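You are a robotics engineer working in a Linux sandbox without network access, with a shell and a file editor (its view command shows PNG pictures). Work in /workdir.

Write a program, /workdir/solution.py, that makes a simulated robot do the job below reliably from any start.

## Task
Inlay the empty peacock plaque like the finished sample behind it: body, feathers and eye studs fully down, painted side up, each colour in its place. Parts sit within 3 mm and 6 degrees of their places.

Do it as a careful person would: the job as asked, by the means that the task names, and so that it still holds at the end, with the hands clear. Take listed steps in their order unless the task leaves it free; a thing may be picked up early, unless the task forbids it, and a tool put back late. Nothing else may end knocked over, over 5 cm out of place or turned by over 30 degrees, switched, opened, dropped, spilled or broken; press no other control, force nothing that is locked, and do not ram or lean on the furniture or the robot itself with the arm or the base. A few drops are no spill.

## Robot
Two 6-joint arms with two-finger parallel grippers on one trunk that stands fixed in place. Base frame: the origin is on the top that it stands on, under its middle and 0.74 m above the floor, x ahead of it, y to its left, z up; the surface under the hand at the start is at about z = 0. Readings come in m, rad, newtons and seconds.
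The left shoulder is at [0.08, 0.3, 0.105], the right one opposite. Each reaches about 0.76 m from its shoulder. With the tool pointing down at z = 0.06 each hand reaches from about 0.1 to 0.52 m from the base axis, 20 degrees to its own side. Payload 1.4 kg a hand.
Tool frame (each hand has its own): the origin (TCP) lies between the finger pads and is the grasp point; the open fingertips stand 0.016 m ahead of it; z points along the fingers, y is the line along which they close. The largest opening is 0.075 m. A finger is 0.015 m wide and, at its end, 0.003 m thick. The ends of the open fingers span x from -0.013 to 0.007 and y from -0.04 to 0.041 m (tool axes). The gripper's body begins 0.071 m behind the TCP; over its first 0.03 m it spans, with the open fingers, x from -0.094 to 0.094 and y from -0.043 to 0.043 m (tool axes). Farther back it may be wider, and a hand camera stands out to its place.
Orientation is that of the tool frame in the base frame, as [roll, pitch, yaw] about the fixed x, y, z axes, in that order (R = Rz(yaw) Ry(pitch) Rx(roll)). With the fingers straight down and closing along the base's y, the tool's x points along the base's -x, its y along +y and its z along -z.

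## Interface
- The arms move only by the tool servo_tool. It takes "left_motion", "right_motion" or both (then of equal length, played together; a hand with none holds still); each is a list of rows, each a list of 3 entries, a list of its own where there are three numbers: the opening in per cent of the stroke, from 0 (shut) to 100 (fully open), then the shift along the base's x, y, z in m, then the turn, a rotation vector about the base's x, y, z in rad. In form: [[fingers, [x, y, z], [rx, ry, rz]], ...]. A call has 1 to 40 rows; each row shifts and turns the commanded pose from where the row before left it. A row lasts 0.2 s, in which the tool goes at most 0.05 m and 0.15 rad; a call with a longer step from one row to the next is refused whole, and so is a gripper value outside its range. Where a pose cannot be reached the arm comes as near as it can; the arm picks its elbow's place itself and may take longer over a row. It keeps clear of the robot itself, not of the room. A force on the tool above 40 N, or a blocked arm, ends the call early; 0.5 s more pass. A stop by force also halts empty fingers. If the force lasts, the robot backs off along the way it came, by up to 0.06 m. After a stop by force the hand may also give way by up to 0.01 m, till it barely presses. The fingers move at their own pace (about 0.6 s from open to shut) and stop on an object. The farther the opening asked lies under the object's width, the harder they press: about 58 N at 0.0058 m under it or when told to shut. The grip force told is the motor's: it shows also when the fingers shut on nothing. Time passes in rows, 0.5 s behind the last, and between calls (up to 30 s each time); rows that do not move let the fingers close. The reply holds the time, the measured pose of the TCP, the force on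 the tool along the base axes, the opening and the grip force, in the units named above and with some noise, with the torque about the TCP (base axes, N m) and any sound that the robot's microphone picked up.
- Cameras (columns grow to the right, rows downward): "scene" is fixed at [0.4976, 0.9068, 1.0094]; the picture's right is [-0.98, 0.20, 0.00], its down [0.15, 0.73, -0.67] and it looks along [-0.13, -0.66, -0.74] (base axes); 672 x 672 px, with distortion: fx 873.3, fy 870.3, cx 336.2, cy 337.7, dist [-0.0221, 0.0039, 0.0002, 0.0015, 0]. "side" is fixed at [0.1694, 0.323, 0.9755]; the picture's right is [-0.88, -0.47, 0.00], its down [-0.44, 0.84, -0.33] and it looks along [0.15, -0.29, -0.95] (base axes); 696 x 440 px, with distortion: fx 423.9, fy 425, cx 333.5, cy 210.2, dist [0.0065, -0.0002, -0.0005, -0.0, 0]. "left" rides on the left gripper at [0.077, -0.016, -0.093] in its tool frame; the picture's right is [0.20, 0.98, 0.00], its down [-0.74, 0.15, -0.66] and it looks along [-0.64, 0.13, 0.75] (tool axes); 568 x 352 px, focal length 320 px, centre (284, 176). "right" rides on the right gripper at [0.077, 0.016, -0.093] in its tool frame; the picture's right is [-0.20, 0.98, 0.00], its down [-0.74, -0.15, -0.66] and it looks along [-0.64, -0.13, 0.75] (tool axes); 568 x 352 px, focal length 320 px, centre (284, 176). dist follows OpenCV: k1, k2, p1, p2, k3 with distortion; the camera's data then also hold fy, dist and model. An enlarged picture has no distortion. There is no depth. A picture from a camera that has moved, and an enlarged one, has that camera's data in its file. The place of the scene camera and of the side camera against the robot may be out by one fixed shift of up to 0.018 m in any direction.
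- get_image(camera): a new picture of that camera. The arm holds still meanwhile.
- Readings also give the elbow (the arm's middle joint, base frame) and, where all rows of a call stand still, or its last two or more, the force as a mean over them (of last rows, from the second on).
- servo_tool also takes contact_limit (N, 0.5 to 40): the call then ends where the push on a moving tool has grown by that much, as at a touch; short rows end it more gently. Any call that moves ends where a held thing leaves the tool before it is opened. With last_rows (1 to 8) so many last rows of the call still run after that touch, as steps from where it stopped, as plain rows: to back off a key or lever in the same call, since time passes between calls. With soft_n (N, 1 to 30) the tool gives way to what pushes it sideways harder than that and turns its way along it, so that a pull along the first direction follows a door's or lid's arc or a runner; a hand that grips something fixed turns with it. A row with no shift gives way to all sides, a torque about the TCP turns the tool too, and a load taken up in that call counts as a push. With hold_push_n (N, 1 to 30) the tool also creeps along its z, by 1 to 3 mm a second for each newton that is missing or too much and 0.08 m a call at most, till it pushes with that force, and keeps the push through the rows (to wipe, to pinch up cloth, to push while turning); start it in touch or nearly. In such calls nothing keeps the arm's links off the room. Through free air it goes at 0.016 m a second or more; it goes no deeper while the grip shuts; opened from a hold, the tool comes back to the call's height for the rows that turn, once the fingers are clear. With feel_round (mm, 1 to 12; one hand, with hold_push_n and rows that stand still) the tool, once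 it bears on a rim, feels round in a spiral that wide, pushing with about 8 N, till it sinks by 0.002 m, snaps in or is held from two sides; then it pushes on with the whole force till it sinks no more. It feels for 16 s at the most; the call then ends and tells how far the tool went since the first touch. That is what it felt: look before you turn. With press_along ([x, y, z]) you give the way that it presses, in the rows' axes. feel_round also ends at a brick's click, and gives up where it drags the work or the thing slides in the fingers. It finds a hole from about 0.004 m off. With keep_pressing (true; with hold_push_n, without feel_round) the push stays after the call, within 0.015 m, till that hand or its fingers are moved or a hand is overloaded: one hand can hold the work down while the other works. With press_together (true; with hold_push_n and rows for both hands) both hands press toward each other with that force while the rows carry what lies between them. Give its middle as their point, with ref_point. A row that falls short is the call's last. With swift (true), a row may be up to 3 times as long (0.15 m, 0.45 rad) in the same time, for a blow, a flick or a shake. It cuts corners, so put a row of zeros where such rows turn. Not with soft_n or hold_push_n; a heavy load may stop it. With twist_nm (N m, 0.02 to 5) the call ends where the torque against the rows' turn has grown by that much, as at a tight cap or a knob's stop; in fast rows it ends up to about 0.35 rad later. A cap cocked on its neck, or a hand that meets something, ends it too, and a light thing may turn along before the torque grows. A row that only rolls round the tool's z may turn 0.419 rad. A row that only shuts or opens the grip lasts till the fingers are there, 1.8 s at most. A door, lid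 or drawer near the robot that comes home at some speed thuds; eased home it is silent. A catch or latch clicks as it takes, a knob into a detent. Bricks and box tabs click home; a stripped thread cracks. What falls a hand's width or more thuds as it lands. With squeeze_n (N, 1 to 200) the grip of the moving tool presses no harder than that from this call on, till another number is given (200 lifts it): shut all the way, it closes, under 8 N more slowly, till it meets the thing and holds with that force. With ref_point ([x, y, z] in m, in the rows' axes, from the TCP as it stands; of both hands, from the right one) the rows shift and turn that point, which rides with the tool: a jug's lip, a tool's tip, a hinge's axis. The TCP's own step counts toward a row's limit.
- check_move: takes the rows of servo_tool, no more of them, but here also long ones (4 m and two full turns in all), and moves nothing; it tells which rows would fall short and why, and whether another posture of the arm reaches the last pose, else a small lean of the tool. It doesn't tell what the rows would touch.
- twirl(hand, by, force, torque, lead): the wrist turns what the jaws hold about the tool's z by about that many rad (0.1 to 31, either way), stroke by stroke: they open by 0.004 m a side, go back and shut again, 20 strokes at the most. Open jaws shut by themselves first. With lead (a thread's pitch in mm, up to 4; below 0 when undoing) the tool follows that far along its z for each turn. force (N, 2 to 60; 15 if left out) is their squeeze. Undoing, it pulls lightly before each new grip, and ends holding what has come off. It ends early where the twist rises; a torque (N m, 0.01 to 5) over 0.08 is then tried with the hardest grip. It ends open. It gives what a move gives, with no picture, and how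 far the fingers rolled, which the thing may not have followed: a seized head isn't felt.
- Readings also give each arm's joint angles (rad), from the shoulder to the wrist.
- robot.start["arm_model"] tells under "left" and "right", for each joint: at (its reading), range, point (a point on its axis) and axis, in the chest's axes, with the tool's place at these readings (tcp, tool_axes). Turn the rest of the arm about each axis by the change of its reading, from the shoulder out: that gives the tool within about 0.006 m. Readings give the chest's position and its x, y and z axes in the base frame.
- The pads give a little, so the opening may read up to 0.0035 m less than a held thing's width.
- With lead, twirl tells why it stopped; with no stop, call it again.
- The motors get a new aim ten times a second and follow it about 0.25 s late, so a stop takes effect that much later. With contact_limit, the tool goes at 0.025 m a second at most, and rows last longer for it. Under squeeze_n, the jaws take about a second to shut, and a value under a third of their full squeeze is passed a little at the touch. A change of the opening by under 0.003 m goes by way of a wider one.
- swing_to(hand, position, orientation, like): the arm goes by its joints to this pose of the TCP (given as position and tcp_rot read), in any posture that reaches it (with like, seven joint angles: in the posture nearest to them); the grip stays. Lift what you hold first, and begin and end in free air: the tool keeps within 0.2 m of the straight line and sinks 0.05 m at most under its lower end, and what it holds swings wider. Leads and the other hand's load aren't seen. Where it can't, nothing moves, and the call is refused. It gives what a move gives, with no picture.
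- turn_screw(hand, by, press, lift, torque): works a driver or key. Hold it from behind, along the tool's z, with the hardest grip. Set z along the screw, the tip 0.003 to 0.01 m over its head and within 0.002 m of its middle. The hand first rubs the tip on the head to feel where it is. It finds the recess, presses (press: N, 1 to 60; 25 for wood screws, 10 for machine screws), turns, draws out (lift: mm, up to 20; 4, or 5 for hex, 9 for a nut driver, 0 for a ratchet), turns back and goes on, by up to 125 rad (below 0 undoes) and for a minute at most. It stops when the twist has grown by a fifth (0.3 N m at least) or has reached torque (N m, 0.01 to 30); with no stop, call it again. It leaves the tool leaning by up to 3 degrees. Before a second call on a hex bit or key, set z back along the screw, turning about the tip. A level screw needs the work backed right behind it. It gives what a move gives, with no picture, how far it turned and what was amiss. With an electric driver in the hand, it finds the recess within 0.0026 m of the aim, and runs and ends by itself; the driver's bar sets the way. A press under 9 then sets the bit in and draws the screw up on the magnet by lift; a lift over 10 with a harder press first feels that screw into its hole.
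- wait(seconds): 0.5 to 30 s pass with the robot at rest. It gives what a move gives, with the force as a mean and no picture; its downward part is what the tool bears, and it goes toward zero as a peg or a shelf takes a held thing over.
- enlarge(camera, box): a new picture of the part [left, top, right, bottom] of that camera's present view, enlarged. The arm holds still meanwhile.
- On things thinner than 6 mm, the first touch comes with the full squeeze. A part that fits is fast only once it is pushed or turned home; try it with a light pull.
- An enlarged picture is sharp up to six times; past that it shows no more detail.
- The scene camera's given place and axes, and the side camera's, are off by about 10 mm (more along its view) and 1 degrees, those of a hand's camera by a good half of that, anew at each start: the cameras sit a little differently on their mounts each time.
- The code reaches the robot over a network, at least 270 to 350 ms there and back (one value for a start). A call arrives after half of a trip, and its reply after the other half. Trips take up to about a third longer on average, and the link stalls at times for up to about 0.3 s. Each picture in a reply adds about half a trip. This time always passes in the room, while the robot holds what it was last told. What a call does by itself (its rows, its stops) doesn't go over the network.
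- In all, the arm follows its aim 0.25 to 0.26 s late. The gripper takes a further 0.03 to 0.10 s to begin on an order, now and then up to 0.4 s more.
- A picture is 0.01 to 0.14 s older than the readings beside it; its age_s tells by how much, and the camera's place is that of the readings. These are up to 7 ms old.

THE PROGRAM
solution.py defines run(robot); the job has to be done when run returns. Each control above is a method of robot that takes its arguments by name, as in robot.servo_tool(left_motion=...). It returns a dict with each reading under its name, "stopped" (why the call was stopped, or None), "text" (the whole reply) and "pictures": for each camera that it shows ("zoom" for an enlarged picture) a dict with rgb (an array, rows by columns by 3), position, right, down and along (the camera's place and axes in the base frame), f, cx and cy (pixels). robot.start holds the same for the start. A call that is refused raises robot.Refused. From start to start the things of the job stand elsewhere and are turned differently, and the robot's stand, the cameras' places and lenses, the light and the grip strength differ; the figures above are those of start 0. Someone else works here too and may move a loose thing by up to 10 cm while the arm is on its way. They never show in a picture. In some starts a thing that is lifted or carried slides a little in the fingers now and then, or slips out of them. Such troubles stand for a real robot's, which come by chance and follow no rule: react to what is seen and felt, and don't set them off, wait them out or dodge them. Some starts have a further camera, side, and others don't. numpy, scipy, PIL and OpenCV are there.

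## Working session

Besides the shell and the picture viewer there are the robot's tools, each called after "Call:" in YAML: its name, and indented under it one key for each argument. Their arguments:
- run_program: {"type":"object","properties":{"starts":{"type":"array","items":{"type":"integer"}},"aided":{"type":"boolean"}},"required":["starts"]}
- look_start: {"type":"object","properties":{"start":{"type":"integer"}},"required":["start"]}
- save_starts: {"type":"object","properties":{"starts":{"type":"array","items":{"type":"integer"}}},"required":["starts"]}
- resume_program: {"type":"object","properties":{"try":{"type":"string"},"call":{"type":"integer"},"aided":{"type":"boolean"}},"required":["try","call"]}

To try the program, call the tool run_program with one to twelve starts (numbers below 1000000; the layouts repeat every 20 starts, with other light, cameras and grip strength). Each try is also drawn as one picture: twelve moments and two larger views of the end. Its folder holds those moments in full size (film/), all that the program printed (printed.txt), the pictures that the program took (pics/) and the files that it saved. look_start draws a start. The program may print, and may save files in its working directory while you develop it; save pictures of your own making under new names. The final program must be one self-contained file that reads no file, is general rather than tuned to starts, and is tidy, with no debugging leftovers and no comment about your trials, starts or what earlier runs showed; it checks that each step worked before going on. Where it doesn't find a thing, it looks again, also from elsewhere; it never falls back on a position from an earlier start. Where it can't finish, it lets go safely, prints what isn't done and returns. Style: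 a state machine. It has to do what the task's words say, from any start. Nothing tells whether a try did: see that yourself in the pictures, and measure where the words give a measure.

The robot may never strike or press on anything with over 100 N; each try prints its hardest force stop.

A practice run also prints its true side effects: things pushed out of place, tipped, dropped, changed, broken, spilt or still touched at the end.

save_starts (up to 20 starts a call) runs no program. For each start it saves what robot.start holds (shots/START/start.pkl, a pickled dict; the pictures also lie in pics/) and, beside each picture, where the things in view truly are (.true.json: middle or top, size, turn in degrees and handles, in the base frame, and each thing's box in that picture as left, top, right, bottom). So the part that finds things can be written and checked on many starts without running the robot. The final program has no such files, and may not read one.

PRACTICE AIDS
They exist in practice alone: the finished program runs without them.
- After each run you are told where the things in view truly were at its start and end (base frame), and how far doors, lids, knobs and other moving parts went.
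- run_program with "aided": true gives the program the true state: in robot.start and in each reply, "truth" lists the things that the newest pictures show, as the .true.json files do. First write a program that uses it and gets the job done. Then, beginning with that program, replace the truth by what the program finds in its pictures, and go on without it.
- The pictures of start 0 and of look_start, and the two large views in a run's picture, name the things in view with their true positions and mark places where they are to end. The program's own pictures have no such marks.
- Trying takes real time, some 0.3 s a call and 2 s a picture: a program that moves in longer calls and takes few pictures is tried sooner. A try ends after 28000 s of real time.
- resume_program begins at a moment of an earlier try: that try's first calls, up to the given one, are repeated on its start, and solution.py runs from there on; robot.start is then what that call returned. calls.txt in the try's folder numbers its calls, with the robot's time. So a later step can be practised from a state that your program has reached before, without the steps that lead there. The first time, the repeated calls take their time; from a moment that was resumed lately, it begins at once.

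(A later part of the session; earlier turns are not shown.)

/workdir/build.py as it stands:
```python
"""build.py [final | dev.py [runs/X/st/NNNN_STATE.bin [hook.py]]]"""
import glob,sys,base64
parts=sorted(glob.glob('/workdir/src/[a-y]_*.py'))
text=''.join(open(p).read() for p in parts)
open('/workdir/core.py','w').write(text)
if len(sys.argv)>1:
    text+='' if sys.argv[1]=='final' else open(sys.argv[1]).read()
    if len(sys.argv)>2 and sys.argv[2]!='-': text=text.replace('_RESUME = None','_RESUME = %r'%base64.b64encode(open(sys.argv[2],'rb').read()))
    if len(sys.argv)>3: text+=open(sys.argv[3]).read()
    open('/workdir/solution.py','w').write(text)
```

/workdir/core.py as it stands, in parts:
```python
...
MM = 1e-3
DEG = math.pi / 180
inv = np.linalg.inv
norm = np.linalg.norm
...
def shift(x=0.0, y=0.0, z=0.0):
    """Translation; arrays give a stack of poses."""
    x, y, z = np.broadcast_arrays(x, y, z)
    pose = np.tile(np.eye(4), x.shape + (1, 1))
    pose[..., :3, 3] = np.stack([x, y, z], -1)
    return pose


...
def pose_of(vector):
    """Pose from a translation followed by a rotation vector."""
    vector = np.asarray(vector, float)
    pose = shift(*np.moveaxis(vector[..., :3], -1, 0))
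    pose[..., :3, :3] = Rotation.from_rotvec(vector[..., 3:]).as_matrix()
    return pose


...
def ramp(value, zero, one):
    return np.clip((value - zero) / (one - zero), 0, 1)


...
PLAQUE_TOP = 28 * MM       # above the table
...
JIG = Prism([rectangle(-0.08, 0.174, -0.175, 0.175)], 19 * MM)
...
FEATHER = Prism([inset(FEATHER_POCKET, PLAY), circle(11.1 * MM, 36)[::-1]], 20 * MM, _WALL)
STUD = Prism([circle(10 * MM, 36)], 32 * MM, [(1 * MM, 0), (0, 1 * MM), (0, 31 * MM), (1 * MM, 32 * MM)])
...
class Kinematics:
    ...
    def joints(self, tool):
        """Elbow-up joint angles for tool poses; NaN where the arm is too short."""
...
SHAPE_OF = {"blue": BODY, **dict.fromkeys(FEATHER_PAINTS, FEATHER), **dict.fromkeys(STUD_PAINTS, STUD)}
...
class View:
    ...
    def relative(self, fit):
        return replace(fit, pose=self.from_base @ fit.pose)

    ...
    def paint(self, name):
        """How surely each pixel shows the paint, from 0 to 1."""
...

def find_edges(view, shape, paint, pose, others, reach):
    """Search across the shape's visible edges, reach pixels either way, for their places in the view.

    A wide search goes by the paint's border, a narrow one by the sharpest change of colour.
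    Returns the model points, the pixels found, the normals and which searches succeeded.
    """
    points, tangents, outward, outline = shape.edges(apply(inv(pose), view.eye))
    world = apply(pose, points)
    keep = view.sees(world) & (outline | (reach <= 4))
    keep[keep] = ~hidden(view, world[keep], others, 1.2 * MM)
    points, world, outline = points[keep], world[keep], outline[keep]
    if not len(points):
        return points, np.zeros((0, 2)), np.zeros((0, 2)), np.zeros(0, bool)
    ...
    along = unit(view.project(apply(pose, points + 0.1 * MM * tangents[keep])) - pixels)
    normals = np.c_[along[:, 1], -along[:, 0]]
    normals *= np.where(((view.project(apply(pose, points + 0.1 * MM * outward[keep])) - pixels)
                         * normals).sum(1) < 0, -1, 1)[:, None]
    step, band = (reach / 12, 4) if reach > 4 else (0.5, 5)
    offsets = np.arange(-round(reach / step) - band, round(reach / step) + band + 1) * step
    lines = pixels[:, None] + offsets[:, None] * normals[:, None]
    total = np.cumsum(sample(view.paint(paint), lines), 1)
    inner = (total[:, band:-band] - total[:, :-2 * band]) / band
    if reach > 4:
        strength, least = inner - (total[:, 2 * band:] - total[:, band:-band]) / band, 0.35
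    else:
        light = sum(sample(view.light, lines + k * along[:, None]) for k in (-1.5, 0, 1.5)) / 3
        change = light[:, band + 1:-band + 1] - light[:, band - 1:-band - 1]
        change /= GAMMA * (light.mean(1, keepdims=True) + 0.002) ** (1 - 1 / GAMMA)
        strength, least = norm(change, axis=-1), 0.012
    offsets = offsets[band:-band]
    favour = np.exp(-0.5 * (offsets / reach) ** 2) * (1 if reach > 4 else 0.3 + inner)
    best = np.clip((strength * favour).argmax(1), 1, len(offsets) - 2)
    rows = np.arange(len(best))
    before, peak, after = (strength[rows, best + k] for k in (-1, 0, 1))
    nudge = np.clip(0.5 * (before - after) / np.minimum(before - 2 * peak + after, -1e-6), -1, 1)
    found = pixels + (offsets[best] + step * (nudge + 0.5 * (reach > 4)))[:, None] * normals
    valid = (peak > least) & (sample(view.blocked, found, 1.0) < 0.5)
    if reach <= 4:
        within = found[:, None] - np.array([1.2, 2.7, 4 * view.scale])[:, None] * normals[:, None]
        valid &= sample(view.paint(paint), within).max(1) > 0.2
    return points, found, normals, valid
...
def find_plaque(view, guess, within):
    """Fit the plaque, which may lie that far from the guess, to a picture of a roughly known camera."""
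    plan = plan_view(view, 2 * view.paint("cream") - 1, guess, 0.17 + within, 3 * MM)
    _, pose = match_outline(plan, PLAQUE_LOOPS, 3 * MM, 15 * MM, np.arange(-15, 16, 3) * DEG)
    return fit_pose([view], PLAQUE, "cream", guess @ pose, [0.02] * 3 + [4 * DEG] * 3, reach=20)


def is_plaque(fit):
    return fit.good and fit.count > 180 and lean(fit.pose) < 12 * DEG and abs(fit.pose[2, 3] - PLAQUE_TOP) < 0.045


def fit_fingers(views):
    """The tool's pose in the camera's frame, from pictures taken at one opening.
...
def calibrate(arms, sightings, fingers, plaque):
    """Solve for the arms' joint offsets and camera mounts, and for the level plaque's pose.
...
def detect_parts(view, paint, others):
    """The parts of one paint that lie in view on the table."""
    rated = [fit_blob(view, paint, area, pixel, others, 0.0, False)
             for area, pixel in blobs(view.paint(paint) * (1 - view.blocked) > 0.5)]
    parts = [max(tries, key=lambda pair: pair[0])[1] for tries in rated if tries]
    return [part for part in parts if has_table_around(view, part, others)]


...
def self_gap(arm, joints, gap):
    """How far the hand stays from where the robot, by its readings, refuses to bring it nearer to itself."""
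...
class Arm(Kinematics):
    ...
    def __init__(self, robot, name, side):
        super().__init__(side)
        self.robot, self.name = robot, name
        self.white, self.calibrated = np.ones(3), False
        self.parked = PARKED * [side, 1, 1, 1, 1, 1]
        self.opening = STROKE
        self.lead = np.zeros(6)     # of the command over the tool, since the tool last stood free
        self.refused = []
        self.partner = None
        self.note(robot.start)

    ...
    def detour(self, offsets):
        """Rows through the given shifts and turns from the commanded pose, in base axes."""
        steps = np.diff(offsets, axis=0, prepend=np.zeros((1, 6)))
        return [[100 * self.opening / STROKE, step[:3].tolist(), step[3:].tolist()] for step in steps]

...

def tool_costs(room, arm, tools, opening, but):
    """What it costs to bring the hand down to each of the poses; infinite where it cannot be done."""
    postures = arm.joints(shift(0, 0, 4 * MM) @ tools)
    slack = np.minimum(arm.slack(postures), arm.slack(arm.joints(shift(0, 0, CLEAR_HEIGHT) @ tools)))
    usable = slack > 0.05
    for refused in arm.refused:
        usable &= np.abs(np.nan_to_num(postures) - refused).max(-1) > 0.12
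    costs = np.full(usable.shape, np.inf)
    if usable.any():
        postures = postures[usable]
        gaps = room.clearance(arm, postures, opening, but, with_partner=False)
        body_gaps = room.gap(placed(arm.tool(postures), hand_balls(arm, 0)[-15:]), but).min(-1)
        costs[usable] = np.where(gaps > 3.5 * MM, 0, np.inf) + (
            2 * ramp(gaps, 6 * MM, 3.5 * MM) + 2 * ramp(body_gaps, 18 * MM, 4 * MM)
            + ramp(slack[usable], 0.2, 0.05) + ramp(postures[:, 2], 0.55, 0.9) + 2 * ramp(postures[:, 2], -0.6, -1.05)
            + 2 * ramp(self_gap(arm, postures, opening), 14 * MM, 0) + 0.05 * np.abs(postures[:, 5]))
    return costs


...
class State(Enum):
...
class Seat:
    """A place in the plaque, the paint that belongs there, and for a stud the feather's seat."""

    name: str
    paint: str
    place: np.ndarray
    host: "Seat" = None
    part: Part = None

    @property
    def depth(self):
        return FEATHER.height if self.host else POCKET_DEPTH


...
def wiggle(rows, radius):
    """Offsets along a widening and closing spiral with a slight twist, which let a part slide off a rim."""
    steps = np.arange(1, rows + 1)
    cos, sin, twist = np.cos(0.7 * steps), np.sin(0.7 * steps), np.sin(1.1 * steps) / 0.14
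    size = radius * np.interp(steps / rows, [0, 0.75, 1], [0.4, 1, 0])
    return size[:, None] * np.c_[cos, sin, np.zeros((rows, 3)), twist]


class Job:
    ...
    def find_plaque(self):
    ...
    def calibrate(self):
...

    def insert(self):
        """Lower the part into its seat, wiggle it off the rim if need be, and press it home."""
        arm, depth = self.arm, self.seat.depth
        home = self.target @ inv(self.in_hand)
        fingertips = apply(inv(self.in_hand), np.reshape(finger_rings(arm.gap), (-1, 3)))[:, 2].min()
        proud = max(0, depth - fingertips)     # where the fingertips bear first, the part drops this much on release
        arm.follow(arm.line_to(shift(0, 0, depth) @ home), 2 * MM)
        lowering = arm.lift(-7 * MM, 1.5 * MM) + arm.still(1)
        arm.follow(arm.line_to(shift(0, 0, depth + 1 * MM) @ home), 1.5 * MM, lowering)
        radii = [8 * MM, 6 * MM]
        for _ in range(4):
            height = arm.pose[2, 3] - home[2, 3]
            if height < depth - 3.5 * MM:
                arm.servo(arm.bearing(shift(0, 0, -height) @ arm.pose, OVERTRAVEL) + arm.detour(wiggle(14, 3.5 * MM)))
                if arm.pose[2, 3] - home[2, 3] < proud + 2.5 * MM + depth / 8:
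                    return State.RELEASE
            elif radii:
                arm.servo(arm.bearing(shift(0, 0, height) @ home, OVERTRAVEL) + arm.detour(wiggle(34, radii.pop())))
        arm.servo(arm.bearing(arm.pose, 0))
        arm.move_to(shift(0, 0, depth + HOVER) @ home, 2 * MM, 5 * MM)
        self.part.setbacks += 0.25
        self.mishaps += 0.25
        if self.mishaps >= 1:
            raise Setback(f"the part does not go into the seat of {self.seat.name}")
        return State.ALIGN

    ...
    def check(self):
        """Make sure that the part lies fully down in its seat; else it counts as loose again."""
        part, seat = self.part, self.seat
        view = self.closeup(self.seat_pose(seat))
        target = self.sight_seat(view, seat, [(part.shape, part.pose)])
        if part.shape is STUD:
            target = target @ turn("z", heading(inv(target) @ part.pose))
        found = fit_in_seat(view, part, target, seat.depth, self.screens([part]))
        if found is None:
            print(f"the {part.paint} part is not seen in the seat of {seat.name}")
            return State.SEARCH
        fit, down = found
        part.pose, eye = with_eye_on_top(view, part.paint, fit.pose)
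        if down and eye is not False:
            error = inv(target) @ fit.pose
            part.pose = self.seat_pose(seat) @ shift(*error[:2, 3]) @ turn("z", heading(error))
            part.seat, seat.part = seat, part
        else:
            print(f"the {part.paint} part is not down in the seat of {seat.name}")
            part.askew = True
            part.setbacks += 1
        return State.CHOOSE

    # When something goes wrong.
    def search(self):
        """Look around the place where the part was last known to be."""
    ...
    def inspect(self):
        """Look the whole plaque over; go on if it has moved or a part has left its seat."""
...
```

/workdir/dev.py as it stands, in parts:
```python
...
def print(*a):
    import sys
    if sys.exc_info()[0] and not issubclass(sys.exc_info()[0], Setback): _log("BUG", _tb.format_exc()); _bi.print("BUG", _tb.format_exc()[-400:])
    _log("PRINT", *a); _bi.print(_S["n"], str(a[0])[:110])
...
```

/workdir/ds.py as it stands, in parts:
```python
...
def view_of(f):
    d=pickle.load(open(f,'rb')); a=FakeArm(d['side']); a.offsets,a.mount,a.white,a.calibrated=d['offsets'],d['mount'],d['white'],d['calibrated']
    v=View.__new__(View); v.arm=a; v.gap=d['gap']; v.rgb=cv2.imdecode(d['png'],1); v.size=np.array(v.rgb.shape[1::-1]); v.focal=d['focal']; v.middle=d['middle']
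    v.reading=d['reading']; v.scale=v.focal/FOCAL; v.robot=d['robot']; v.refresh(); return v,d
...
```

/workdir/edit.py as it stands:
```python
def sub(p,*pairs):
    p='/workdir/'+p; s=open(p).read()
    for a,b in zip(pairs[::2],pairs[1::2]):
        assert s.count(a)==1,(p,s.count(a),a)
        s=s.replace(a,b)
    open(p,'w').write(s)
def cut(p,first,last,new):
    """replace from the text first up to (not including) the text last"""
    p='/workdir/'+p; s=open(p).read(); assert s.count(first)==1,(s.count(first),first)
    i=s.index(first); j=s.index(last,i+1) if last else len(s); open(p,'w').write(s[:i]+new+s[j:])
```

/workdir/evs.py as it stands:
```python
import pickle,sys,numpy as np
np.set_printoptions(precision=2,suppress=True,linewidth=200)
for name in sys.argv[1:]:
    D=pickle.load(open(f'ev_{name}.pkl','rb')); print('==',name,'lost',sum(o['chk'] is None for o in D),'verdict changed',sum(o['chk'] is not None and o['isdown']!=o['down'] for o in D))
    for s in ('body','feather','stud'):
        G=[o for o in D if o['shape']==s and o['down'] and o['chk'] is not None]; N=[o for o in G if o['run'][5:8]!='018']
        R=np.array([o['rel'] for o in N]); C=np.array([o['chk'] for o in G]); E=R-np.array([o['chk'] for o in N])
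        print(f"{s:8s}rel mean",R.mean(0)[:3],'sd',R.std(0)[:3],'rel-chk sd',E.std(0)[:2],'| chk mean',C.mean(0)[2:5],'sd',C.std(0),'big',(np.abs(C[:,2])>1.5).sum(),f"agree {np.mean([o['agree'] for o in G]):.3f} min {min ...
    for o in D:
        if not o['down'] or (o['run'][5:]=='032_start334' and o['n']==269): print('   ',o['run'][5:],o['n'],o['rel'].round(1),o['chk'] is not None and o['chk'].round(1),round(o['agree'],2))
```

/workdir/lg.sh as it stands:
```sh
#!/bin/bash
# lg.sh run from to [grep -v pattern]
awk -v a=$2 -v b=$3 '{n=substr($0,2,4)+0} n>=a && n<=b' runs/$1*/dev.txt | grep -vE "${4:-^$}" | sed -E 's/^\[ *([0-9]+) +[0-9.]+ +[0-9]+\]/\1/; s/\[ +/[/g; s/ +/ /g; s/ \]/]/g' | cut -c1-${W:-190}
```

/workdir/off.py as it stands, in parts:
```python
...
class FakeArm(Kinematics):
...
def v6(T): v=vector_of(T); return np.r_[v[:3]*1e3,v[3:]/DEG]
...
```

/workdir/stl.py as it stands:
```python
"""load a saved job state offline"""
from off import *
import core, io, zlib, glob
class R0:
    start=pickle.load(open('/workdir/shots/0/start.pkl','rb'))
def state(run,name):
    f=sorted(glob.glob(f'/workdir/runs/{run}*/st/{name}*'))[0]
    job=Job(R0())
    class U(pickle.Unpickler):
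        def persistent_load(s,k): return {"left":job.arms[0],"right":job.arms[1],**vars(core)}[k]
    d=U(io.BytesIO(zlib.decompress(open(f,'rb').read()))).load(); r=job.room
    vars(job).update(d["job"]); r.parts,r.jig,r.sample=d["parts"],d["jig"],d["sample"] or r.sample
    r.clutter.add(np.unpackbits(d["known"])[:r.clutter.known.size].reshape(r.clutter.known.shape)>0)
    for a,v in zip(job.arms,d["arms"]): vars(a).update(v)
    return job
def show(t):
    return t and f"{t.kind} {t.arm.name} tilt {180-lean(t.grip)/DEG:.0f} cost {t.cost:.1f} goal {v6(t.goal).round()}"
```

View /workdir/viz/g334e.png

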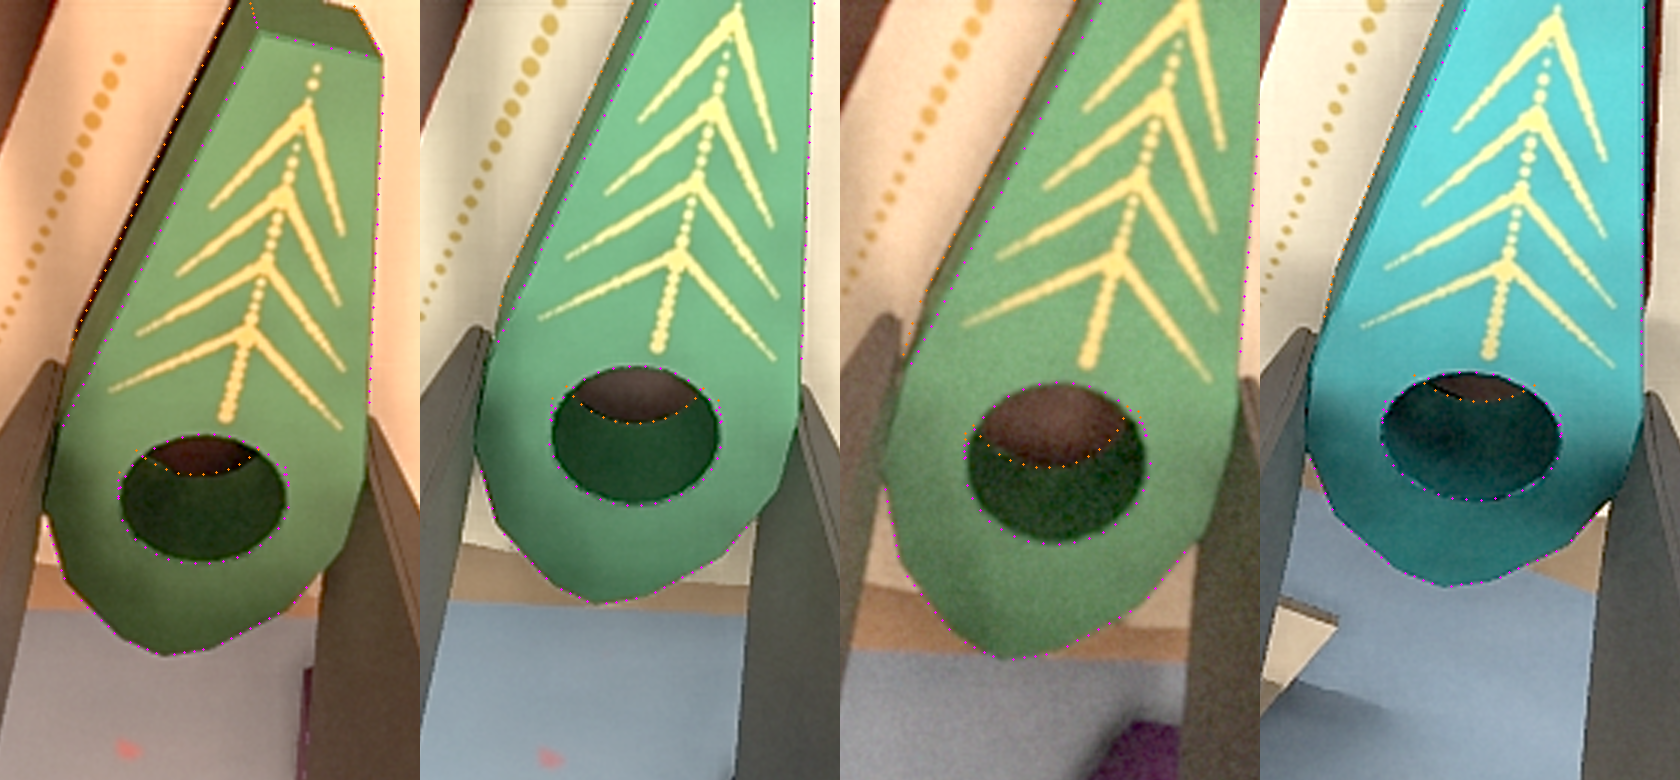

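```bash
cd /workdir && PK="(0.2+((strength>=np.roll(strength,1,1))&(strength>=np.roll(strength,-1,1))))"; (python3 ev.py b "(0.3+inner)*np.where(O,1.1-outer,1)*$PK") 2>&1 | tail -8 & (python3 ev.py c "(0.3+inner)*np.where(O,1.1-outer,0.5+outer)*$PK") 2>&1 | tail -8; wait; python3 evs.py b c
```

```text
== b lost 0 verdict changed 1
body    rel mean [-0.17  0.04 -0.09] sd [0.97 0.75 0.58] rel-chk sd [0.97 0.76] | chk mean [0.51 0.54 0.56] sd [0.42 0.39 0.48 0.71 0.36 0.32] big 1 agree 0.912 min 0.85 sup 0.857
feather rel mean [-0.2  -0.19 -0.19] sd [0.79 0.84 0.55] rel-chk sd [0.88 0.84] | chk mean [ 0.38 -0.35  0.46] sd [0.76 0.45 0.58 1.11 0.96 0.39] big 5 agree 0.830 min 0.72 sup 0.911
stud    rel mean [-0.13  0.17  1.77] sd [0.87 0.92 1.21] rel-chk sd [0.91 0.92] | chk mean [-0.  0. -0.] sd [0.46 0.41 0.41 0.66 0.76 0.07] big 0 agree 0.848 min 0.73 sup 0.935
    018_start137 140 [-4.4 -3.1  6.  -8.2  3.6  1.8] [ -3.9  -1.5   4.2 -10.4   5.8   3.1] 0.83
    018_start142 290 [-2.4 -0.1  6.  -4.   2.8  1.9] [-2.7 -0.7  3.6 -8.5  5.9  1.4] 0.88
    025_start228 149 [-3.6 -2.1  6.  -5.9  3.   0.9] [ -3.5  -1.9   4.1 -11.6   5.6   1.2] 0.84
    032_start334 229 [-2.9 -1.1  5.5 -3.4  1.7  1.3] [ -4.4  -1.3   4.4 -10.1   5.8   1. ] 0.81
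    032_start334 269 [-0.4 -0.3  1.9 -1.8  1.1  0.7] [-0.4 -0.3  0.6 -0.3  1.1  0.5] 0.76
== c lost 0 verdict changed 1
body    rel mean [-0.17  0.03 -0.09] sd [0.97 0.75 0.58] rel-chk sd [0.95 0.75] | chk mean [0.48 0.52 0.52] sd [0.39 0.4  0.47 0.68 0.34 0.32] big 1 agree 0.912 min 0.85 sup 0.860
feather rel mean [-0.2  -0.19 -0.2 ] sd [0.78 0.85 0.54] rel-chk sd [0.88 0.83] | chk mean [ 0.37 -0.33  0.46] sd [0.75 0.45 0.57 1.12 0.96 0.4 ] big 7 agree 0.830 min 0.71 sup 0.912
stud    rel mean [-0.14  0.17  1.77] sd [0.87 0.91 1.21] rel-chk sd [0.9  0.92] | chk mean [-0.01 -0.02  0.01] sd [0.47 0.43 0.41 0.66 0.76 0.07] big 0 agree 0.848 min 0.73 sup 0.935
    018_start137 140 [-4.4 -3.1  6.  -8.1  3.5  1.7] [ -3.9  -1.5   4.2 -10.3   5.8   3.1] 0.83
    018_start142 290 [-2.4 -0.1  6.  -3.9  2.8  1.9] [-2.7 -0.7  3.6 -8.5  5.9  1.5] 0.88
    025_start228 149 [-3.6 -2.1  6.  -5.9  3.   0.9] [ -3.4  -1.9   4.1 -11.6   5.6   1.2] 0.84
    032_start334 229 [-2.9 -1.1  5.5 -3.4  1.7  1.3] [ -4.4  -1.3   4.4 -10.2   5.8   1. ] 0.81
    032_start334 269 [-0.4 -0.3  1.9 -1.8  1.1  0.7] [-0.4 -0.3  0.6 -0.3  1.1  0.5] 0.76
```

```bash
cd /workdir && cp -r src src_030 && grep -ln "def find_edges\|def tool_costs\|self.refused = \|def insert" src/* && python3 - <<'E'
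import glob
from edit import sub
f=lambda t:[p[9:] for p in glob.glob('/workdir/src/*.py') if t in open(p).read()][0]
sub(f('def find_edges'),
'''    A wide search goes by the paint's border, a narrow one by the sharpest change of colour.
    Returns''','''    A wide search goes by the paint's border. A narrow one goes by the sharpest change of colour, but
    for the outline favours that border, since the rim of a bright top can outdo the foot of its wall.
    Returns''',
'''    inner = (total[:, band:-band] - total[:, :-2 * band]) / band
    if reach > 4:
        strength, least = inner - (total[:, 2 * band:] - total[:, band:-band]) / band, 0.35
''','''    inner = (total[:, band:-band] - total[:, :-2 * band]) / band
    outer = (total[:, 2 * band:] - total[:, band:-band]) / band
    if reach > 4:
        strength, least, favour = inner - outer, 0.35, 1
''',
'''        strength, least = norm(change, axis=-1), 0.012
    offsets = offsets[band:-band]
    favour = np.exp(-0.5 * (offsets / reach) ** 2) * (1 if reach > 4 else 0.3 + inner)
    best = np.clip((strength * favour).argmax(1), 1, len(offsets) - 2)
''','''        strength, least, favour = norm(change, axis=-1), 0.012, (0.3 + inner) * (1.1 - outline[:, None] * outer)
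    offsets = offsets[band:-band]
    best = np.clip((strength * favour * np.exp(-0.5 * (offsets / reach) ** 2)).argmax(1), 1, len(offsets) - 2)
''')
sub(f('self.refused = '),'''        self.refused = []
''','''        self.refused = []           # postures that the arm could not take
        self.failed = []            # postures from which a part did not end up down in its seat
''')
sub(f('def tool_costs'),'''def tool_costs(room''','''def repeats(postures, earlier):
    """How many of the earlier postures each posture is much like."""
    return sum(np.abs(np.nan_to_num(postures) - posture).max(-1) < 0.12 for posture in earlier)


def tool_costs(room''',
'''    usable = slack > 0.05
    for refused in arm.refused:
        usable &= np.abs(np.nan_to_num(postures) - refused).max(-1) > 0.12
''','''    usable = (slack > 0.05) & (repeats(postures, arm.refused) == 0)
''',
'''            + 2 * ramp(self_gap(arm, postures, opening), 14 * MM, 0) + 0.05 * np.abs(postures[:, 5]))
''','''            + 2 * ramp(self_gap(arm, postures, opening), 14 * MM, 0) + 0.05 * np.abs(postures[:, 5])
            + 3 * repeats(postures, arm.failed))
''')
sub(f('def insert'),'''    part: Part = None

    @property
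    def depth''','''    part: Part = None
    missed: bool = False     # a part has been left on its rim before

    @property
    def depth''',
'''        radii = [8 * MM, 6 * MM]
''','''        radii = [8 * MM, 6 * MM]
        settling = wiggle(34, 8 * MM) if self.seat.missed and self.part.shape is not STUD else wiggle(14, 3.5 * MM)
''',
'''OVERTRAVEL) + arm.detour(wiggle(14, 3.5 * MM)))''','''OVERTRAVEL) + arm.detour(settling))''',
'''            part.askew = True
            part.setbacks += 1
        return State.CHOOSE
''','''            self.arm.failed.append(self.arm.joints(self.transfer.goal @ self.transfer.grip))
            part.askew = seat.missed = True
            part.setbacks += 1
        return State.CHOOSE
''')
E
python3 build.py && cat > t44.py <<'E'
import os; os.environ['OMP_NUM_THREADS']=os.environ['OPENBLAS_NUM_THREADS']='1'
from ds import *
import sys, inspect, final_030
cv2.setNumThreads(1)
new=core.find_edges; ns=dict(vars(core)); exec(inspect.getsource(final_030.find_edges),ns); old=ns['find_edges']
def looks(r,state):
    st='';out=[]
    for l in open(r+'/dev.txt'):
        m=re.search(r'STATE (\w+)',l)
        if m: st=m[1]
        if st==state and ' look ' in l: out.append(int(l[1:5]))
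    return out
for r in sorted(glob.glob(sys.argv[1])):
    res=[]
    for fe in (old,new):
        core.find_edges=fe; arms={1:FakeArm(1),-1:FakeArm(-1)}; S=[]
        for n in looks(r,'CALIBRATE'):
            v,d=view_of(f'{r}/ov/{n:04d}.pkl'); f=find_plaque(v,d['plaque'],.05)
            if is_plaque(f): v.paint('cream'); v.arm=arms[d['side']]; v.arm.white=d['white']; S.append((v,v.relative(f)))
        A=list(arms.values()); pl,m=calibrate(A,S,{},d['plaque'])
        F={a:fit_fingers([v for v,_ in S if v.arm is a]) for a in A}
        pl,m=calibrate(A,S,F,pl)
        det=[]
        for n in looks(r,'SURVEY')[:5]:
            v,d=view_of(f'{r}/ov/{n:04d}.pkl'); oth=[(JIG,d['plaque']@shift(0,0,-PLAQUE_TOP))]
            det+=[p for c in SHAPE_OF for p in detect_parts(v,c,oth)]
        res.append((A,pl,m,F,det))
    (A,pl,m,F,d0),(B,pl2,m2,G,d1)=res
    print(r[5:],f'miss {m.mean():.2f}>{m2.mean():.2f} n {len(m)}>{len(m2)}','fing',[f'{f.support:.2f}>{g.support:.2f}' for f,g in zip(F.values(),G.values())],
      'dmount',[v6(inv(a.mount)@b.mount).round(1).tolist() for a,b in zip(A,B)],'det',len(d0),len(d1),f'q {np.mean([p.quality for p in d0]):.0f}>{np.mean([p.quality for p in d1]):.0f}',flush=True)
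E
python3 t44.py 'runs/029_start31[0-4]' & python3 t44.py 'runs/029_start31[5-9]'; wait; python3 t44.py 'runs/025_start2[0-1]*' & python3 t44.py 'runs/025_start2[2-3]*'; wait
```

```text
src/c_vision.py
src/f_arm.py
src/g_planning.py
src/h_job.py
029_start310 miss 2.26>2.26 n 12>12 fing ['0.80>0.80', '0.93>0.93'] dmount [[0.0, 0.0, 0.0, 0.0, -0.0, -0.0], [-0.0, -0.0, -0.0, -0.0, 0.0, -0.0]] det 14 14 q 166>175
029_start315 miss 3.21>3.22 n 12>12 fing ['0.74>0.74', '0.80>0.80'] dmount [[0.0, -0.0, 0.0, -0.0, -0.0, 0.0], [-0.0, -0.0, -0.0, -0.0, -0.0, 0.0]] det 20 20 q 132>144
029_start316 miss 2.91>2.92 n 12>12 fing ['0.76>0.77', '0.86>0.86'] dmount [[-0.0, 0.0, 0.0, 0.0, 0.0, -0.0], [0.0, -0.0, 0.0, -0.0, -0.0, -0.0]] det 17 17 q 164>173
029_start311 miss 4.53>4.53 n 12>12 fing ['0.92>0.92', '0.79>0.79'] dmount [[-0.0, -0.0, 0.0, -0.0, 0.0, -0.0], [0.0, 0.0, -0.0, -0.0, -0.0, 0.0]] det 24 24 q 144>153
029_start317 miss 1.94>1.96 n 12>12 fing ['0.73>0.73', '0.87>0.87'] dmount [[-0.0, 0.0, 0.0, 0.0, 0.0, -0.0], [-0.0, -0.0, -0.0, -0.0, 0.0, 0.0]] det 23 23 q 166>175
029_start312 miss 3.00>3.01 n 12>12 fing ['0.83>0.83', '0.73>0.73'] dmount [[-0.0, -0.0, 0.0, -0.0, -0.0, -0.0], [-0.0, -0.0, 0.0, -0.0, 0.0, -0.0]] det 23 23 q 173>188
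029_start318 miss 2.93>2.94 n 12>12 fing ['0.76>0.76', '0.92>0.92'] dmount [[0.0, -0.0, -0.0, -0.0, 0.0, -0.0], [0.0, -0.0, -0.0, -0.0, 0.0, 0.0]] det 15 15 q 161>169
029_start313 miss 4.11>4.11 n 12>12 fing ['0.85>0.85', '0.80>0.80'] dmount [[0.0, -0.0, 0.0, 0.0, -0.0, -0.0], [0.0, 0.0, -0.0, 0.0, -0.0, 0.0]] det 19 19 q 139>152
029_start319 miss 3.60>3.61 n 12>12 fing ['0.88>0.88', '0.78>0.78'] dmount [[-0.0, -0.0, -0.0, -0.0, 0.0, 0.0], [-0.0, 0.0, -0.0, 0.0, 0.0, -0.0]] det 20 20 q 138>147
029_start314 miss 2.24>2.24 n 12>12 fing ['0.75>0.74', '0.85>0.85'] dmount [[-0.0, -0.0, -0.0, -0.0, 0.0, 0.0], [-0.0, -0.0, -0.0, -0.0, 0.0, 0.0]] det 20 20 q 146>159
025_start228 miss 2.67>2.67 n 12>12 fing ['0.91>0.90', '0.70>0.69'] dmount [[-0.0, 0.0, -0.0, 0.0, -0.0, 0.0], [0.0, 0.0, -0.0, -0.0, 0.0, 0.0]] det 17 17 q 154>168
025_start205 miss 2.39>2.39 n 12>12 fing ['0.77>0.77', '0.88>0.88'] dmount [[0.0, 0.0, -0.0, 0.0, -0.0, 0.0], [-0.0, -0.0, -0.0, -0.0, 0.0, 0.0]] det 19 19 q 158>165
025_start232 miss 2.85>2.85 n 12>12 fing ['0.83>0.83', '0.77>0.77'] dmount [[-0.0, -0.0, -0.0, -0.0, -0.0, 0.0], [-0.0, 0.0, -0.0, 0.0, 0.0, -0.0]] det 24 24 q 153>168
025_start214 miss 2.03>2.03 n 12>12 fing ['0.81>0.81', '0.86>0.87'] dmount [[0.0, -0.0, -0.0, -0.0, -0.0, 0.0], [-0.0, 0.0, -0.0, 0.0, 0.0, 0.0]] det 22 22 q 139>149
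025_start233 miss 3.27>3.27 n 12>12 fing ['0.76>0.75', '0.82>0.82'] dmount [[-0.0, 0.0, -0.0, -0.0, 0.0, -0.0], [-0.0, -0.0, -0.0, -0.0, -0.0, 0.0]] det 17 17 q 153>166
025_start235 miss 3.39>3.39 n 12>12 fing ['0.70>0.70', '0.67>0.67'] dmount [[-0.0, 0.0, -0.0, -0.0, 0.0, -0.0], [0.0, -0.0, 0.0, -0.0, -0.0, 0.0]] det 19 19 q 157>162
025_start236 miss 3.22>3.23 n 12>12 fing ['0.78>0.77', '0.79>0.79'] dmount [[0.0, 0.0, -0.0, -0.0, 0.0, 0.0], [-0.0, -0.0, 0.1, 0.0, 0.0, -0.0]] det 21 21 q 150>156
025_start238 miss 3.27>3.29 n 12>12 fing ['0.71>0.72', '0.87>0.86'] dmount [[0.0, -0.0, -0.0, -0.0, -0.0, 0.0], [0.0, 0.0, -0.0, -0.0, -0.0, -0.0]] det 16 16 q 172>182
```

```bash
cd /workdir && cat > hook_bias.py <<'E'

_true_in_hand = fit_in_hand
def fit_in_hand(view, part, in_hand):
    pose = _true_in_hand(view, part, in_hand)
    if pose is not None and part.shape is FEATHER:
        pose = pose @ pose_of([3.5 * MM, 1.2 * MM, -3 * MM, 3 * DEG, -1.5 * DEG, -1.2 * DEG])
    return pose
E
python3 build.py dev.py - hook_bias.py
```

```text
(no output)
```

Call:
run_program:
  starts: [334,327]

```text
start 334: the program ran to its end; ended at 1822 s after 789 calls; force stops 0; side effects: none; picture: runs/033_start334/film.png
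truly, at the start (base frame, m): peacock body middle [0.421, -0.257, 0.01], turned -166.0 degrees; tail feather middle [0.57, 0.153, 0.01], turned -54.0 degrees; eye stud middle [0.494, -0.354, 0.016], turned -120.0 degrees; tail feather middle [0.35, -0.309, 0.01], turned -178.0 degrees; eye stud middle [0.209, -0.369, 0.016], turned -114.0 degrees; tail feather middle [0.245, 0.285, 0.01], turned 154.0 degrees; eye stud middle [0.488, -0.297, 0.016], turned -120.0 degrees; tail feather middle [0.135, -0.188, 0.01], turned -167.0 degrees; eye stud middle [0.473, -0.462, 0.016], turned -96.0 degrees; tail feather middle [0.465, 0.257, 0.01], turned -13.0 degrees; eye stud middle [0.348, -0.424, 0.016], turned 141.0 degrees; tail feather middle [0.334, 0.25, 0.01], turned 21.0 degrees; eye stud middle [0.278, -0.309, 0.016], turned -82.0 degrees; lotus petal middle [0.413, 0.433, 0.053], turned -90.0 degrees; lotus petal middle [0.293, 0.399, 0.053], turned -90.0 degrees; petal rack middle [0.347, 0.475, 0.014], turned -90.0 degrees
truly, at the end (base frame, m): peacock body middle [0.311, -0.02, 0.03], turned -90.0 degrees; tail feather middle [0.333, 0.079, 0.03], turned -9.0 degrees; eye stud middle [0.392, -0.104, 0.036], turned -32.0 degrees; tail feather middle [0.334, -0.118, 0.03], turned -170.0 degrees; eye stud middle [0.392, 0.064, 0.036], turned -153.0 degrees; tail feather middle [0.414, 0.008, 0.03], turned -74.0 degrees; eye stud middle [0.336, -0.131, 0.036], turned -50.0 degrees; tail feather middle [0.413, -0.047, 0.03], turned -106.0 degrees; eye stud middle [0.425, -0.05, 0.036], turned -82.0 degrees; tail feather middle [0.383, -0.094, 0.03], turned -138.0 degrees; eye stud middle [0.335, 0.092, 0.036], turned 116.0 degrees; tail feather middle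 [0.383, 0.055, 0.03], turned -42.0 degrees; eye stud middle [0.426, 0.012, 0.036], turned 70.0 degrees; lotus petal middle [0.293, 0.399, 0.053], turned -90.0 degrees; lotus petal middle [0.293, 0.475, 0.053], turned -90.0 degrees; lotus petal middle [0.293, 0.551, 0.053], turned -90.0 degrees
90 grip: the part is not between the fingers
120 the purple part is not down in the seat of feather 6
228 the green part is not down in the seat of feather 1
296 the purple part is not down in the seat of feather 2
342 the purple part is not down in the seat of feather 2
411 the teal part is not down in the seat of feather 3
441 align: the seat of feather 3 is not recognised
467 the purple part is no longer seen in the seat of feather 2
510 the purple part is not down in the seat of feather 2
calls 789 sim 1821.9 real 2293

start 327: the program ran to its end; ended at 1066 s after 461 calls; force stops 0; side effects: none; picture: runs/033_start327/film.png
truly, at the start (base frame, m): peacock body middle [0.561, -0.167, 0.01], turned -143.0 degrees; tail feather middle [0.481, 0.304, 0.01], turned 25.0 degrees; eye stud middle [0.47, -0.293, 0.016], turned -65.0 degrees; tail feather middle [0.399, -0.214, 0.01], turned 169.0 degrees; eye stud middle [0.371, -0.352, 0.016], turned 78.0 degrees; tail feather middle [0.228, 0.308, 0.01], turned 11.0 degrees; eye stud middle [0.313, -0.225, 0.016], turned -128.0 degrees; tail feather middle [0.163, -0.117, 0.01], turned 174.0 degrees; eye stud middle [0.485, -0.343, 0.016], turned -120.0 degrees; tail feather middle [0.402, 0.274, 0.01], turned 0.0 degrees; eye stud middle [0.15, -0.303, 0.016], turned -55.0 degrees; tail feather middle [0.338, 0.342, 0.01], turned -6.0 degrees; eye stud middle [0.548, -0.258, 0.016],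 turned -170.0 degrees; lotus petal middle [0.293, 0.449, 0.053], turned -90.0 degrees; lotus petal middle [0.413, 0.483, 0.053], turned -90.0 degrees; petal rack middle [0.347, 0.525, 0.014], turned -90.0 degrees
truly, at the end (base frame, m): peacock body middle [0.311, 0.03, 0.03], turned -91.0 degrees; tail feather middle [0.336, 0.128, 0.03], turned -11.0 degrees; eye stud middle [0.339, 0.141, 0.036], turned -1.0 degrees; tail feather middle [0.334, -0.069, 0.03], turned -170.0 degrees; eye stud middle [0.426, -0.002, 0.036], turned -117.0 degrees; tail feather middle [0.415, 0.057, 0.03], turned -75.0 degrees; eye stud middle [0.336, -0.081, 0.036], turned -103.0 degrees; tail feather middle [0.414, 0.002, 0.03], turned -106.0 degrees; eye stud middle [0.395, 0.113, 0.036], turned 138.0 degrees; tail feather middle [0.385, -0.045, 0.03], turned -139.0 degrees; eye stud middle [0.393, -0.054, 0.036], turned 121.0 degrees; tail feather middle [0.386, 0.104, 0.03], turned -43.0 degrees; eye stud middle [0.427, 0.06, 0.036], turned -112.0 degrees; lotus petal middle [0.293, 0.449, 0.053], turned -90.0 degrees; lotus petal middle [0.293, 0.525, 0.053], turned -90.0 degrees; lotus petal middle [0.413, 0.483, 0.053], turned -90.0 degrees
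125 the purple part is not down in the seat of feather 6
147 the purple part is not where it was
347 grip: the right arm fell short of a pose
423 the yellow part is not where it was
427 the yellow part is not where it was
calls 461 sim 1065.8 real 1326
```

```bash
cd /workdir && python3 build.py final; for r in 033_start334 033_start327; do echo $r; W=170 ./lg.sh $r 0 2000 | grep -E -B1 "STATE RELEASE|seated feather|STATE APPROACH feather|PRINT" | grep -E "rel \[|seated feather|APPROACH feather|PRINT" | sed -E 's/servo (. [0-9]+) .* F /\1 F /; s/ at \[.*\] (seat|stage|drag)/ \1/; s/goal.*//' | head -60; done
```

```text
033_start334
79 r 16 F [2.3 2.8 3.3] gap 43.3 rel [0.1 1. -0.3 0.5 -0.3 -0.1] tips 12.3 
83 STATE APPROACH feather 6 purple seat right tilt 0 cost 0.1 
90 PRINT grip: the part is not between the fingers
95 STATE APPROACH feather 6 purple seat right tilt 0 cost 0.1 
116 r 16 F [1.3 0.4 6.5] gap 39.9 rel [-0.2 -0.4 3.2 0.7 -0.1 -0.5] tips 11.6 
120 seated feather [-3.6 -2.2 3.5 -12. 5. 0.9] False s0.90 n180
120 PRINT the purple part is not down in the seat of feather 6
138 STATE APPROACH feather 6 purple seat right tilt 0 cost 0.1 
157 r 36 F [-5.4 -1.2 0.9] gap 40.3 rel [3.3 0.9 -2.6 0.9 -0.6 -0.3] tips 12.2 
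161 seated feather [0.1 0.6 -0.9 -0.4 0.4 0.4] True s0.99 n178
161 STATE APPROACH feather 5 teal seat left tilt 22 cost 2.2 
183 l 17 F [1.8 -1.1 0.3] gap 39.9 rel [1.9 1.1 -2.2 0.2 -0.4 -0.2] tips 14.3 
187 seated feather [0.2 1.1 -0.3 1. 0.9 -0.3] True s0.86 n105
187 STATE APPROACH feather 1 green stage left tilt 28 cost 4.4 
204 STATE APPROACH feather 1 green seat left tilt 0 cost 0.1 
224 l 16 F [-1.1 2.1 3.5] gap 39.9 rel [-1.2 -0.4 2.5 -0.3 0.1 0.4] tips 10.3 
228 seated feather [-4.9 -1.5 4.3 -10.8 4.9 2.4] False s0.83 n178
228 PRINT the green part is not down in the seat of feather 1
245 STATE APPROACH feather 1 green seat left tilt 10 cost 0.5 
266 l 36 F [-1.3 1.5 1.4] gap 39.9 rel [2.5 -0.2 -1.2 0. -0.5 0.1] tips 12.1 
270 seated feather [0.6 0.3 0.8 0.1 -0.9 0.1] True s0.91 n168
270 STATE APPROACH feather 2 purple seat left tilt 0 cost 0.1 
292 l 16 F [3.2 -3.1 3.1] gap 39.5 rel [-0.5 -0.1 3.1 -0.6 0. 0.1] tips 12.4 
296 seated feather [-4.6 -1.3 4.7 -11. 4.7 1.6] False s0.84 n173
296 PRINT the purple part is not down in the seat of feather 2
316 STATE APPROACH feather 2 purple seat left tilt 0 cost 0.1 
338 l 36 F [-1.8 1.8 0.6] gap 40.3 rel [-1.5 -2. 3. -0.8 0.5 -0.3] tips 12.2 
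342 seated feather [-5.4 -2.7 4.6 -12.2 6. 1.] False s0.90 n150
342 PRINT the purple part is not down in the seat of feather 2
361 STATE APPROACH feather 2 purple seat left tilt 8 cost 0.4 
379 l 36 F [-2.6 2.9 1.9] gap 40.3 rel [-1.1 0.2 2.5 -0.9 0.2 0.1] tips 12.7 
383 seated feather [-2.1 0.3 0.8 -6. 3.5 -0.1] True s0.87 n118
383 STATE APPROACH feather 3 teal seat left tilt 8 cost 2.9 
407 l 18 F [-3.3 2.5 0.6] gap 40.3 rel [0.4 -0.1 1.9 -0.1 -0.4 -0.2] tips 12.8 
411 seated feather [-2.3 -2.1 3.1 -9.2 5.4 2.3] False s0.98 n140
411 PRINT the teal part is not down in the seat of feather 3
429 STATE APPROACH feather 3 teal seat left tilt 16 cost 1.2 
441 PRINT align: the seat of feather 3 is not recognised
453 seated feather [-1.5 -1.6 4.7 -10.4 4.6 2.7] False s0.91 n130
453 seated feather [-1. -0.3 0.7 -0.1 0.9 0.6] True s0.91 n181
453 seated feather [-1.1 0.5 0.4 1. 0.4 0.] True s0.89 n176
455 seated feather [-1.2 -0.4 1.4 -0.5 0.6 -0.4] True s0.95 n175
455 seated feather [-1.7 -2. 3.6 -11.7 5.7 3.4] False s0.88 n165
457 seated feather [0.3 -0.7 -1.6 0.2 -1.9 0.2] True s0.97 n86
457 seated feather [-1.7 -1. 3.9 -8.5 5.3 2.7] False s0.83 n172
457 seated feather [-1.3 -0.1 0.5 0.8 0.7 0.3] True s0.92 n173
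459 seated feather [0. -0.3 -0.6 0.8 0.4 0.3] True s0.95 n121
459 seated feather [-0.9 -0.1 -0.2 0.2 0.2 -0.6] True s0.90 n130
461 seated feather [-0.7 -0.3 -0.2 0.2 0.2 -0.] True s0.88 n129
461 seated feather [-2. -1.1 4.1 -9.3 5.6 2.7] False s0.91 n193
463 seated feather [-0.2 -0.5 -0.4 -0.3 0.3 0.4] True s0.96 n174
463 seated feather [-1. -0.5 -0.1 -0.8 0.3 0.] True s0.93 n172
465 seated feather [-0.3 1.1 10.1 -0.9 3.6 1.5] False s1.00 n176
467 seated feather [-0.4 -1. 0.2 -0.6 0. 0.3] True s0.89 n174
467 seated feather [-0.6 -0.3 -0.4 -0.5 0.4 -0.1] True s0.90 n162
467 PRINT the purple part is no longer seen in the seat of feather 2
485 STATE APPROACH feather 2 purple seat left tilt 8 cost 0.4 
506 l 35 F [-2.4 2.9 2.5] gap 40.3 rel [-2.2 -2.7 3.3 -1.5 0.4 0.3] tips 12.6 
510 seated feather [-5.6 -2.2 3.6 -10.9 5.2 1.] False s0.90 n139
510 PRINT the purple part is not down in the seat of feather 2
033_start327
97 r 17 F [2.7 2.2 3.5] gap 43.4 rel [-0. 0.5 -0.3 0.3 -0.1 0.] tips 9.7 {'head pan, tilt': [0.019, 0.976]}
101 STATE APPROACH feather 6 purple seat right tilt 0 cost 0.1 
121 r 16 F [2.9 2.1 5.] gap 40.0 rel [-0.2 0.1 2.9 0.1 0.1 -0.6] tips 10.8 {'head pan, tilt': [0.019, 0.97
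125 seated feather [-1. 0.9 4. 2.8 3.4 -0.] False s0.86 n175
125 PRINT the purple part is not down in the seat of feather 6
144 STATE APPROACH feather 6 purple seat left tilt 16 cost 1.2 
147 PRINT the purple part is not where it was
150 STATE APPROACH feather 6 purple seat right tilt 10 cost 0.5 
171 r 36 F [-2. -3.2 -0.2] gap 39.8 rel [1.1 1.7 -2. 0.6 -0.3 -0.] tips 10.5 {'head pan, tilt': [0.019, 0.9
175 seated feather [0.4 0.5 0.5 -0.2 -0.9 0.] True s0.92 n168
175 STATE APPROACH feather 5 teal seat left tilt 16 cost 1.2 
195 l 16 F [-0.5 0.6 0.4] gap 39.8 rel [1.6 -0.1 -2.1 -0.3 0. -0.4] tips 13.3 {'head pan, tilt': [0.019, 0.976]
199 seated feather [-0.5 0.6 -0.5 0.7 1.2 0.5] True s0.89 n123
199 STATE APPROACH feather 1 green seat left tilt 0 cost 0.1 
217 l 16 F [-1.5 1.5 2.5] gap 39.8 rel [0.8 -0.1 2.8 -0.4 -0.4 -0.2] tips 10.4 {'head pan, tilt': [0.019, 0.
221 seated feather [1.2 1.1 2.1 1.5 -1.3 0.7] True s0.86 n155
221 STATE APPROACH feather 2 purple seat left tilt 0 cost 0.5 
239 l 16 F [0.5 -0.4 1.5] gap 40.3 rel [0.4 1.8 -1.5 0.6 -0. 0.2] tips 12.3 {'head pan, tilt': [0.019, 0.976]}
243 seated feather [-1.5 -0.2 1.9 -3.3 1.9 1.] True s0.93 n154
243 STATE APPROACH feather 3 teal seat left tilt 8 cost 1.4 
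267 l 16 F [-2.3 1.9 1.1] gap 40.3 rel [1.2 -0. -1.6 0.1 0.3 -0.1] tips 13.2 {'head pan, tilt': [0.019, 0.976]}
271 seated feather [0.1 -0.5 -1.3 1. 0.5 0.5] True s0.96 n133
271 STATE APPROACH feather 4 green seat left tilt 16 cost 1.2 
290 l 17 F [1.5 -1. 1.7] gap 40.0 rel [2.6 0.3 -2.3 -0.1 -0.3 -0.1] tips 13.8 {'head pan, tilt': [0.019, 0.976]
294 seated feather [-0.1 0.3 0.1 -0.4 1.7 0.2] True s0.87 n120
314 r 21 F [-4. -5.9 -0.2] gap 18.8 rel [1.6 -0.7 0.9 0.1 -0.1 -0.2] tips 19.3 {'head pan, tilt': [0.019,
335 r 21 F [4.5 4.1 4.] gap 18.8 rel [0.3 0.5 1.1 0.2 0.1 0.2] tips 19.6 {'head pan, tilt': [0.019, 0.976]}
347 PRINT grip: the right arm fell short of a pose
373 r 19 F [-0.1 1.1 2.4] gap 18.8 rel [-1.2 0.1 4.2 0. 0.3 -0.] tips 17.0 {'head pan, tilt': [0.019, 0.976
393 r 20 F [-1.3 -1.9 0.4] gap 18.8 rel [0.7 -1. -1.2 -0.3 -0. -0.1] tips 20.3 {'head pan, tilt': [0.019, 0.97
416 r 20 F [2. 3.9 3.4] gap 18.8 rel [1.3 -0.9 2.2 -0.1 -0.4 -0.4] tips 19.7 {'head pan, tilt': [0.019, 0.9
423 PRINT the yellow part is not where it was
427 PRINT the yellow part is not where it was
449 r 21 F [1.4 2. 3.1] gap 18.8 rel [-0.7 1.6 3.4 0.5 0.5 -0.3] tips 18.5 {'head pan, tilt': [0.019, 0.9
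456 seated feather [-1.9 -1.3 -0. 0.4 0.3 -1.] True s0.91 n142
456 seated feather [0.2 -1. 2.4 -0.4 2.1 -1.] True s0.91 n137
456 seated feather [-0.3 0. 1. -1.3 0.7 -0.6] True s1.00 n119
456 seated feather [-1.1 -0.4 3.1 1.1 1.8 -0.] True s0.98 n98
456 seated feather [-0.1 0.4 4.6 1.6 -0.4 0.4] False s0.96 n110
456 seated feather [-1.2 0.7 1.2 2.3 0.6 0.5] True s0.94 n123
458 seated feather [-1.4 -1.4 -0.4 -0.4 -0.1 -1.1] True s0.91 n130
458 seated feather [2. -0.4 -0.4 -1. 0.1 -1.2] True s0.95 n126
458 seated feather [-0.1 -0.2 0.9 -1.6 1.4 0.3] True s0.99 n95
458 seated feather [0.7 1.3 2.5 3.1 -0.1 -0.6] True s0.93 n116
460 seated feather [0.1 -0.5 -1.2 -0.1 0.2 -0.6] True s0.95 n105
460 seated feather [0.1 -0.2 -0.6 -0.6 -0.2 -0.1] True s0.95 n114
460 seated feather [0.1 0. -0.5 0.3 -0.1 -0.5] True s0.97 n89
460 seated feather [0.1 0.1 0.5 0.7 -0.6 0.5] True s0.92 n105
```

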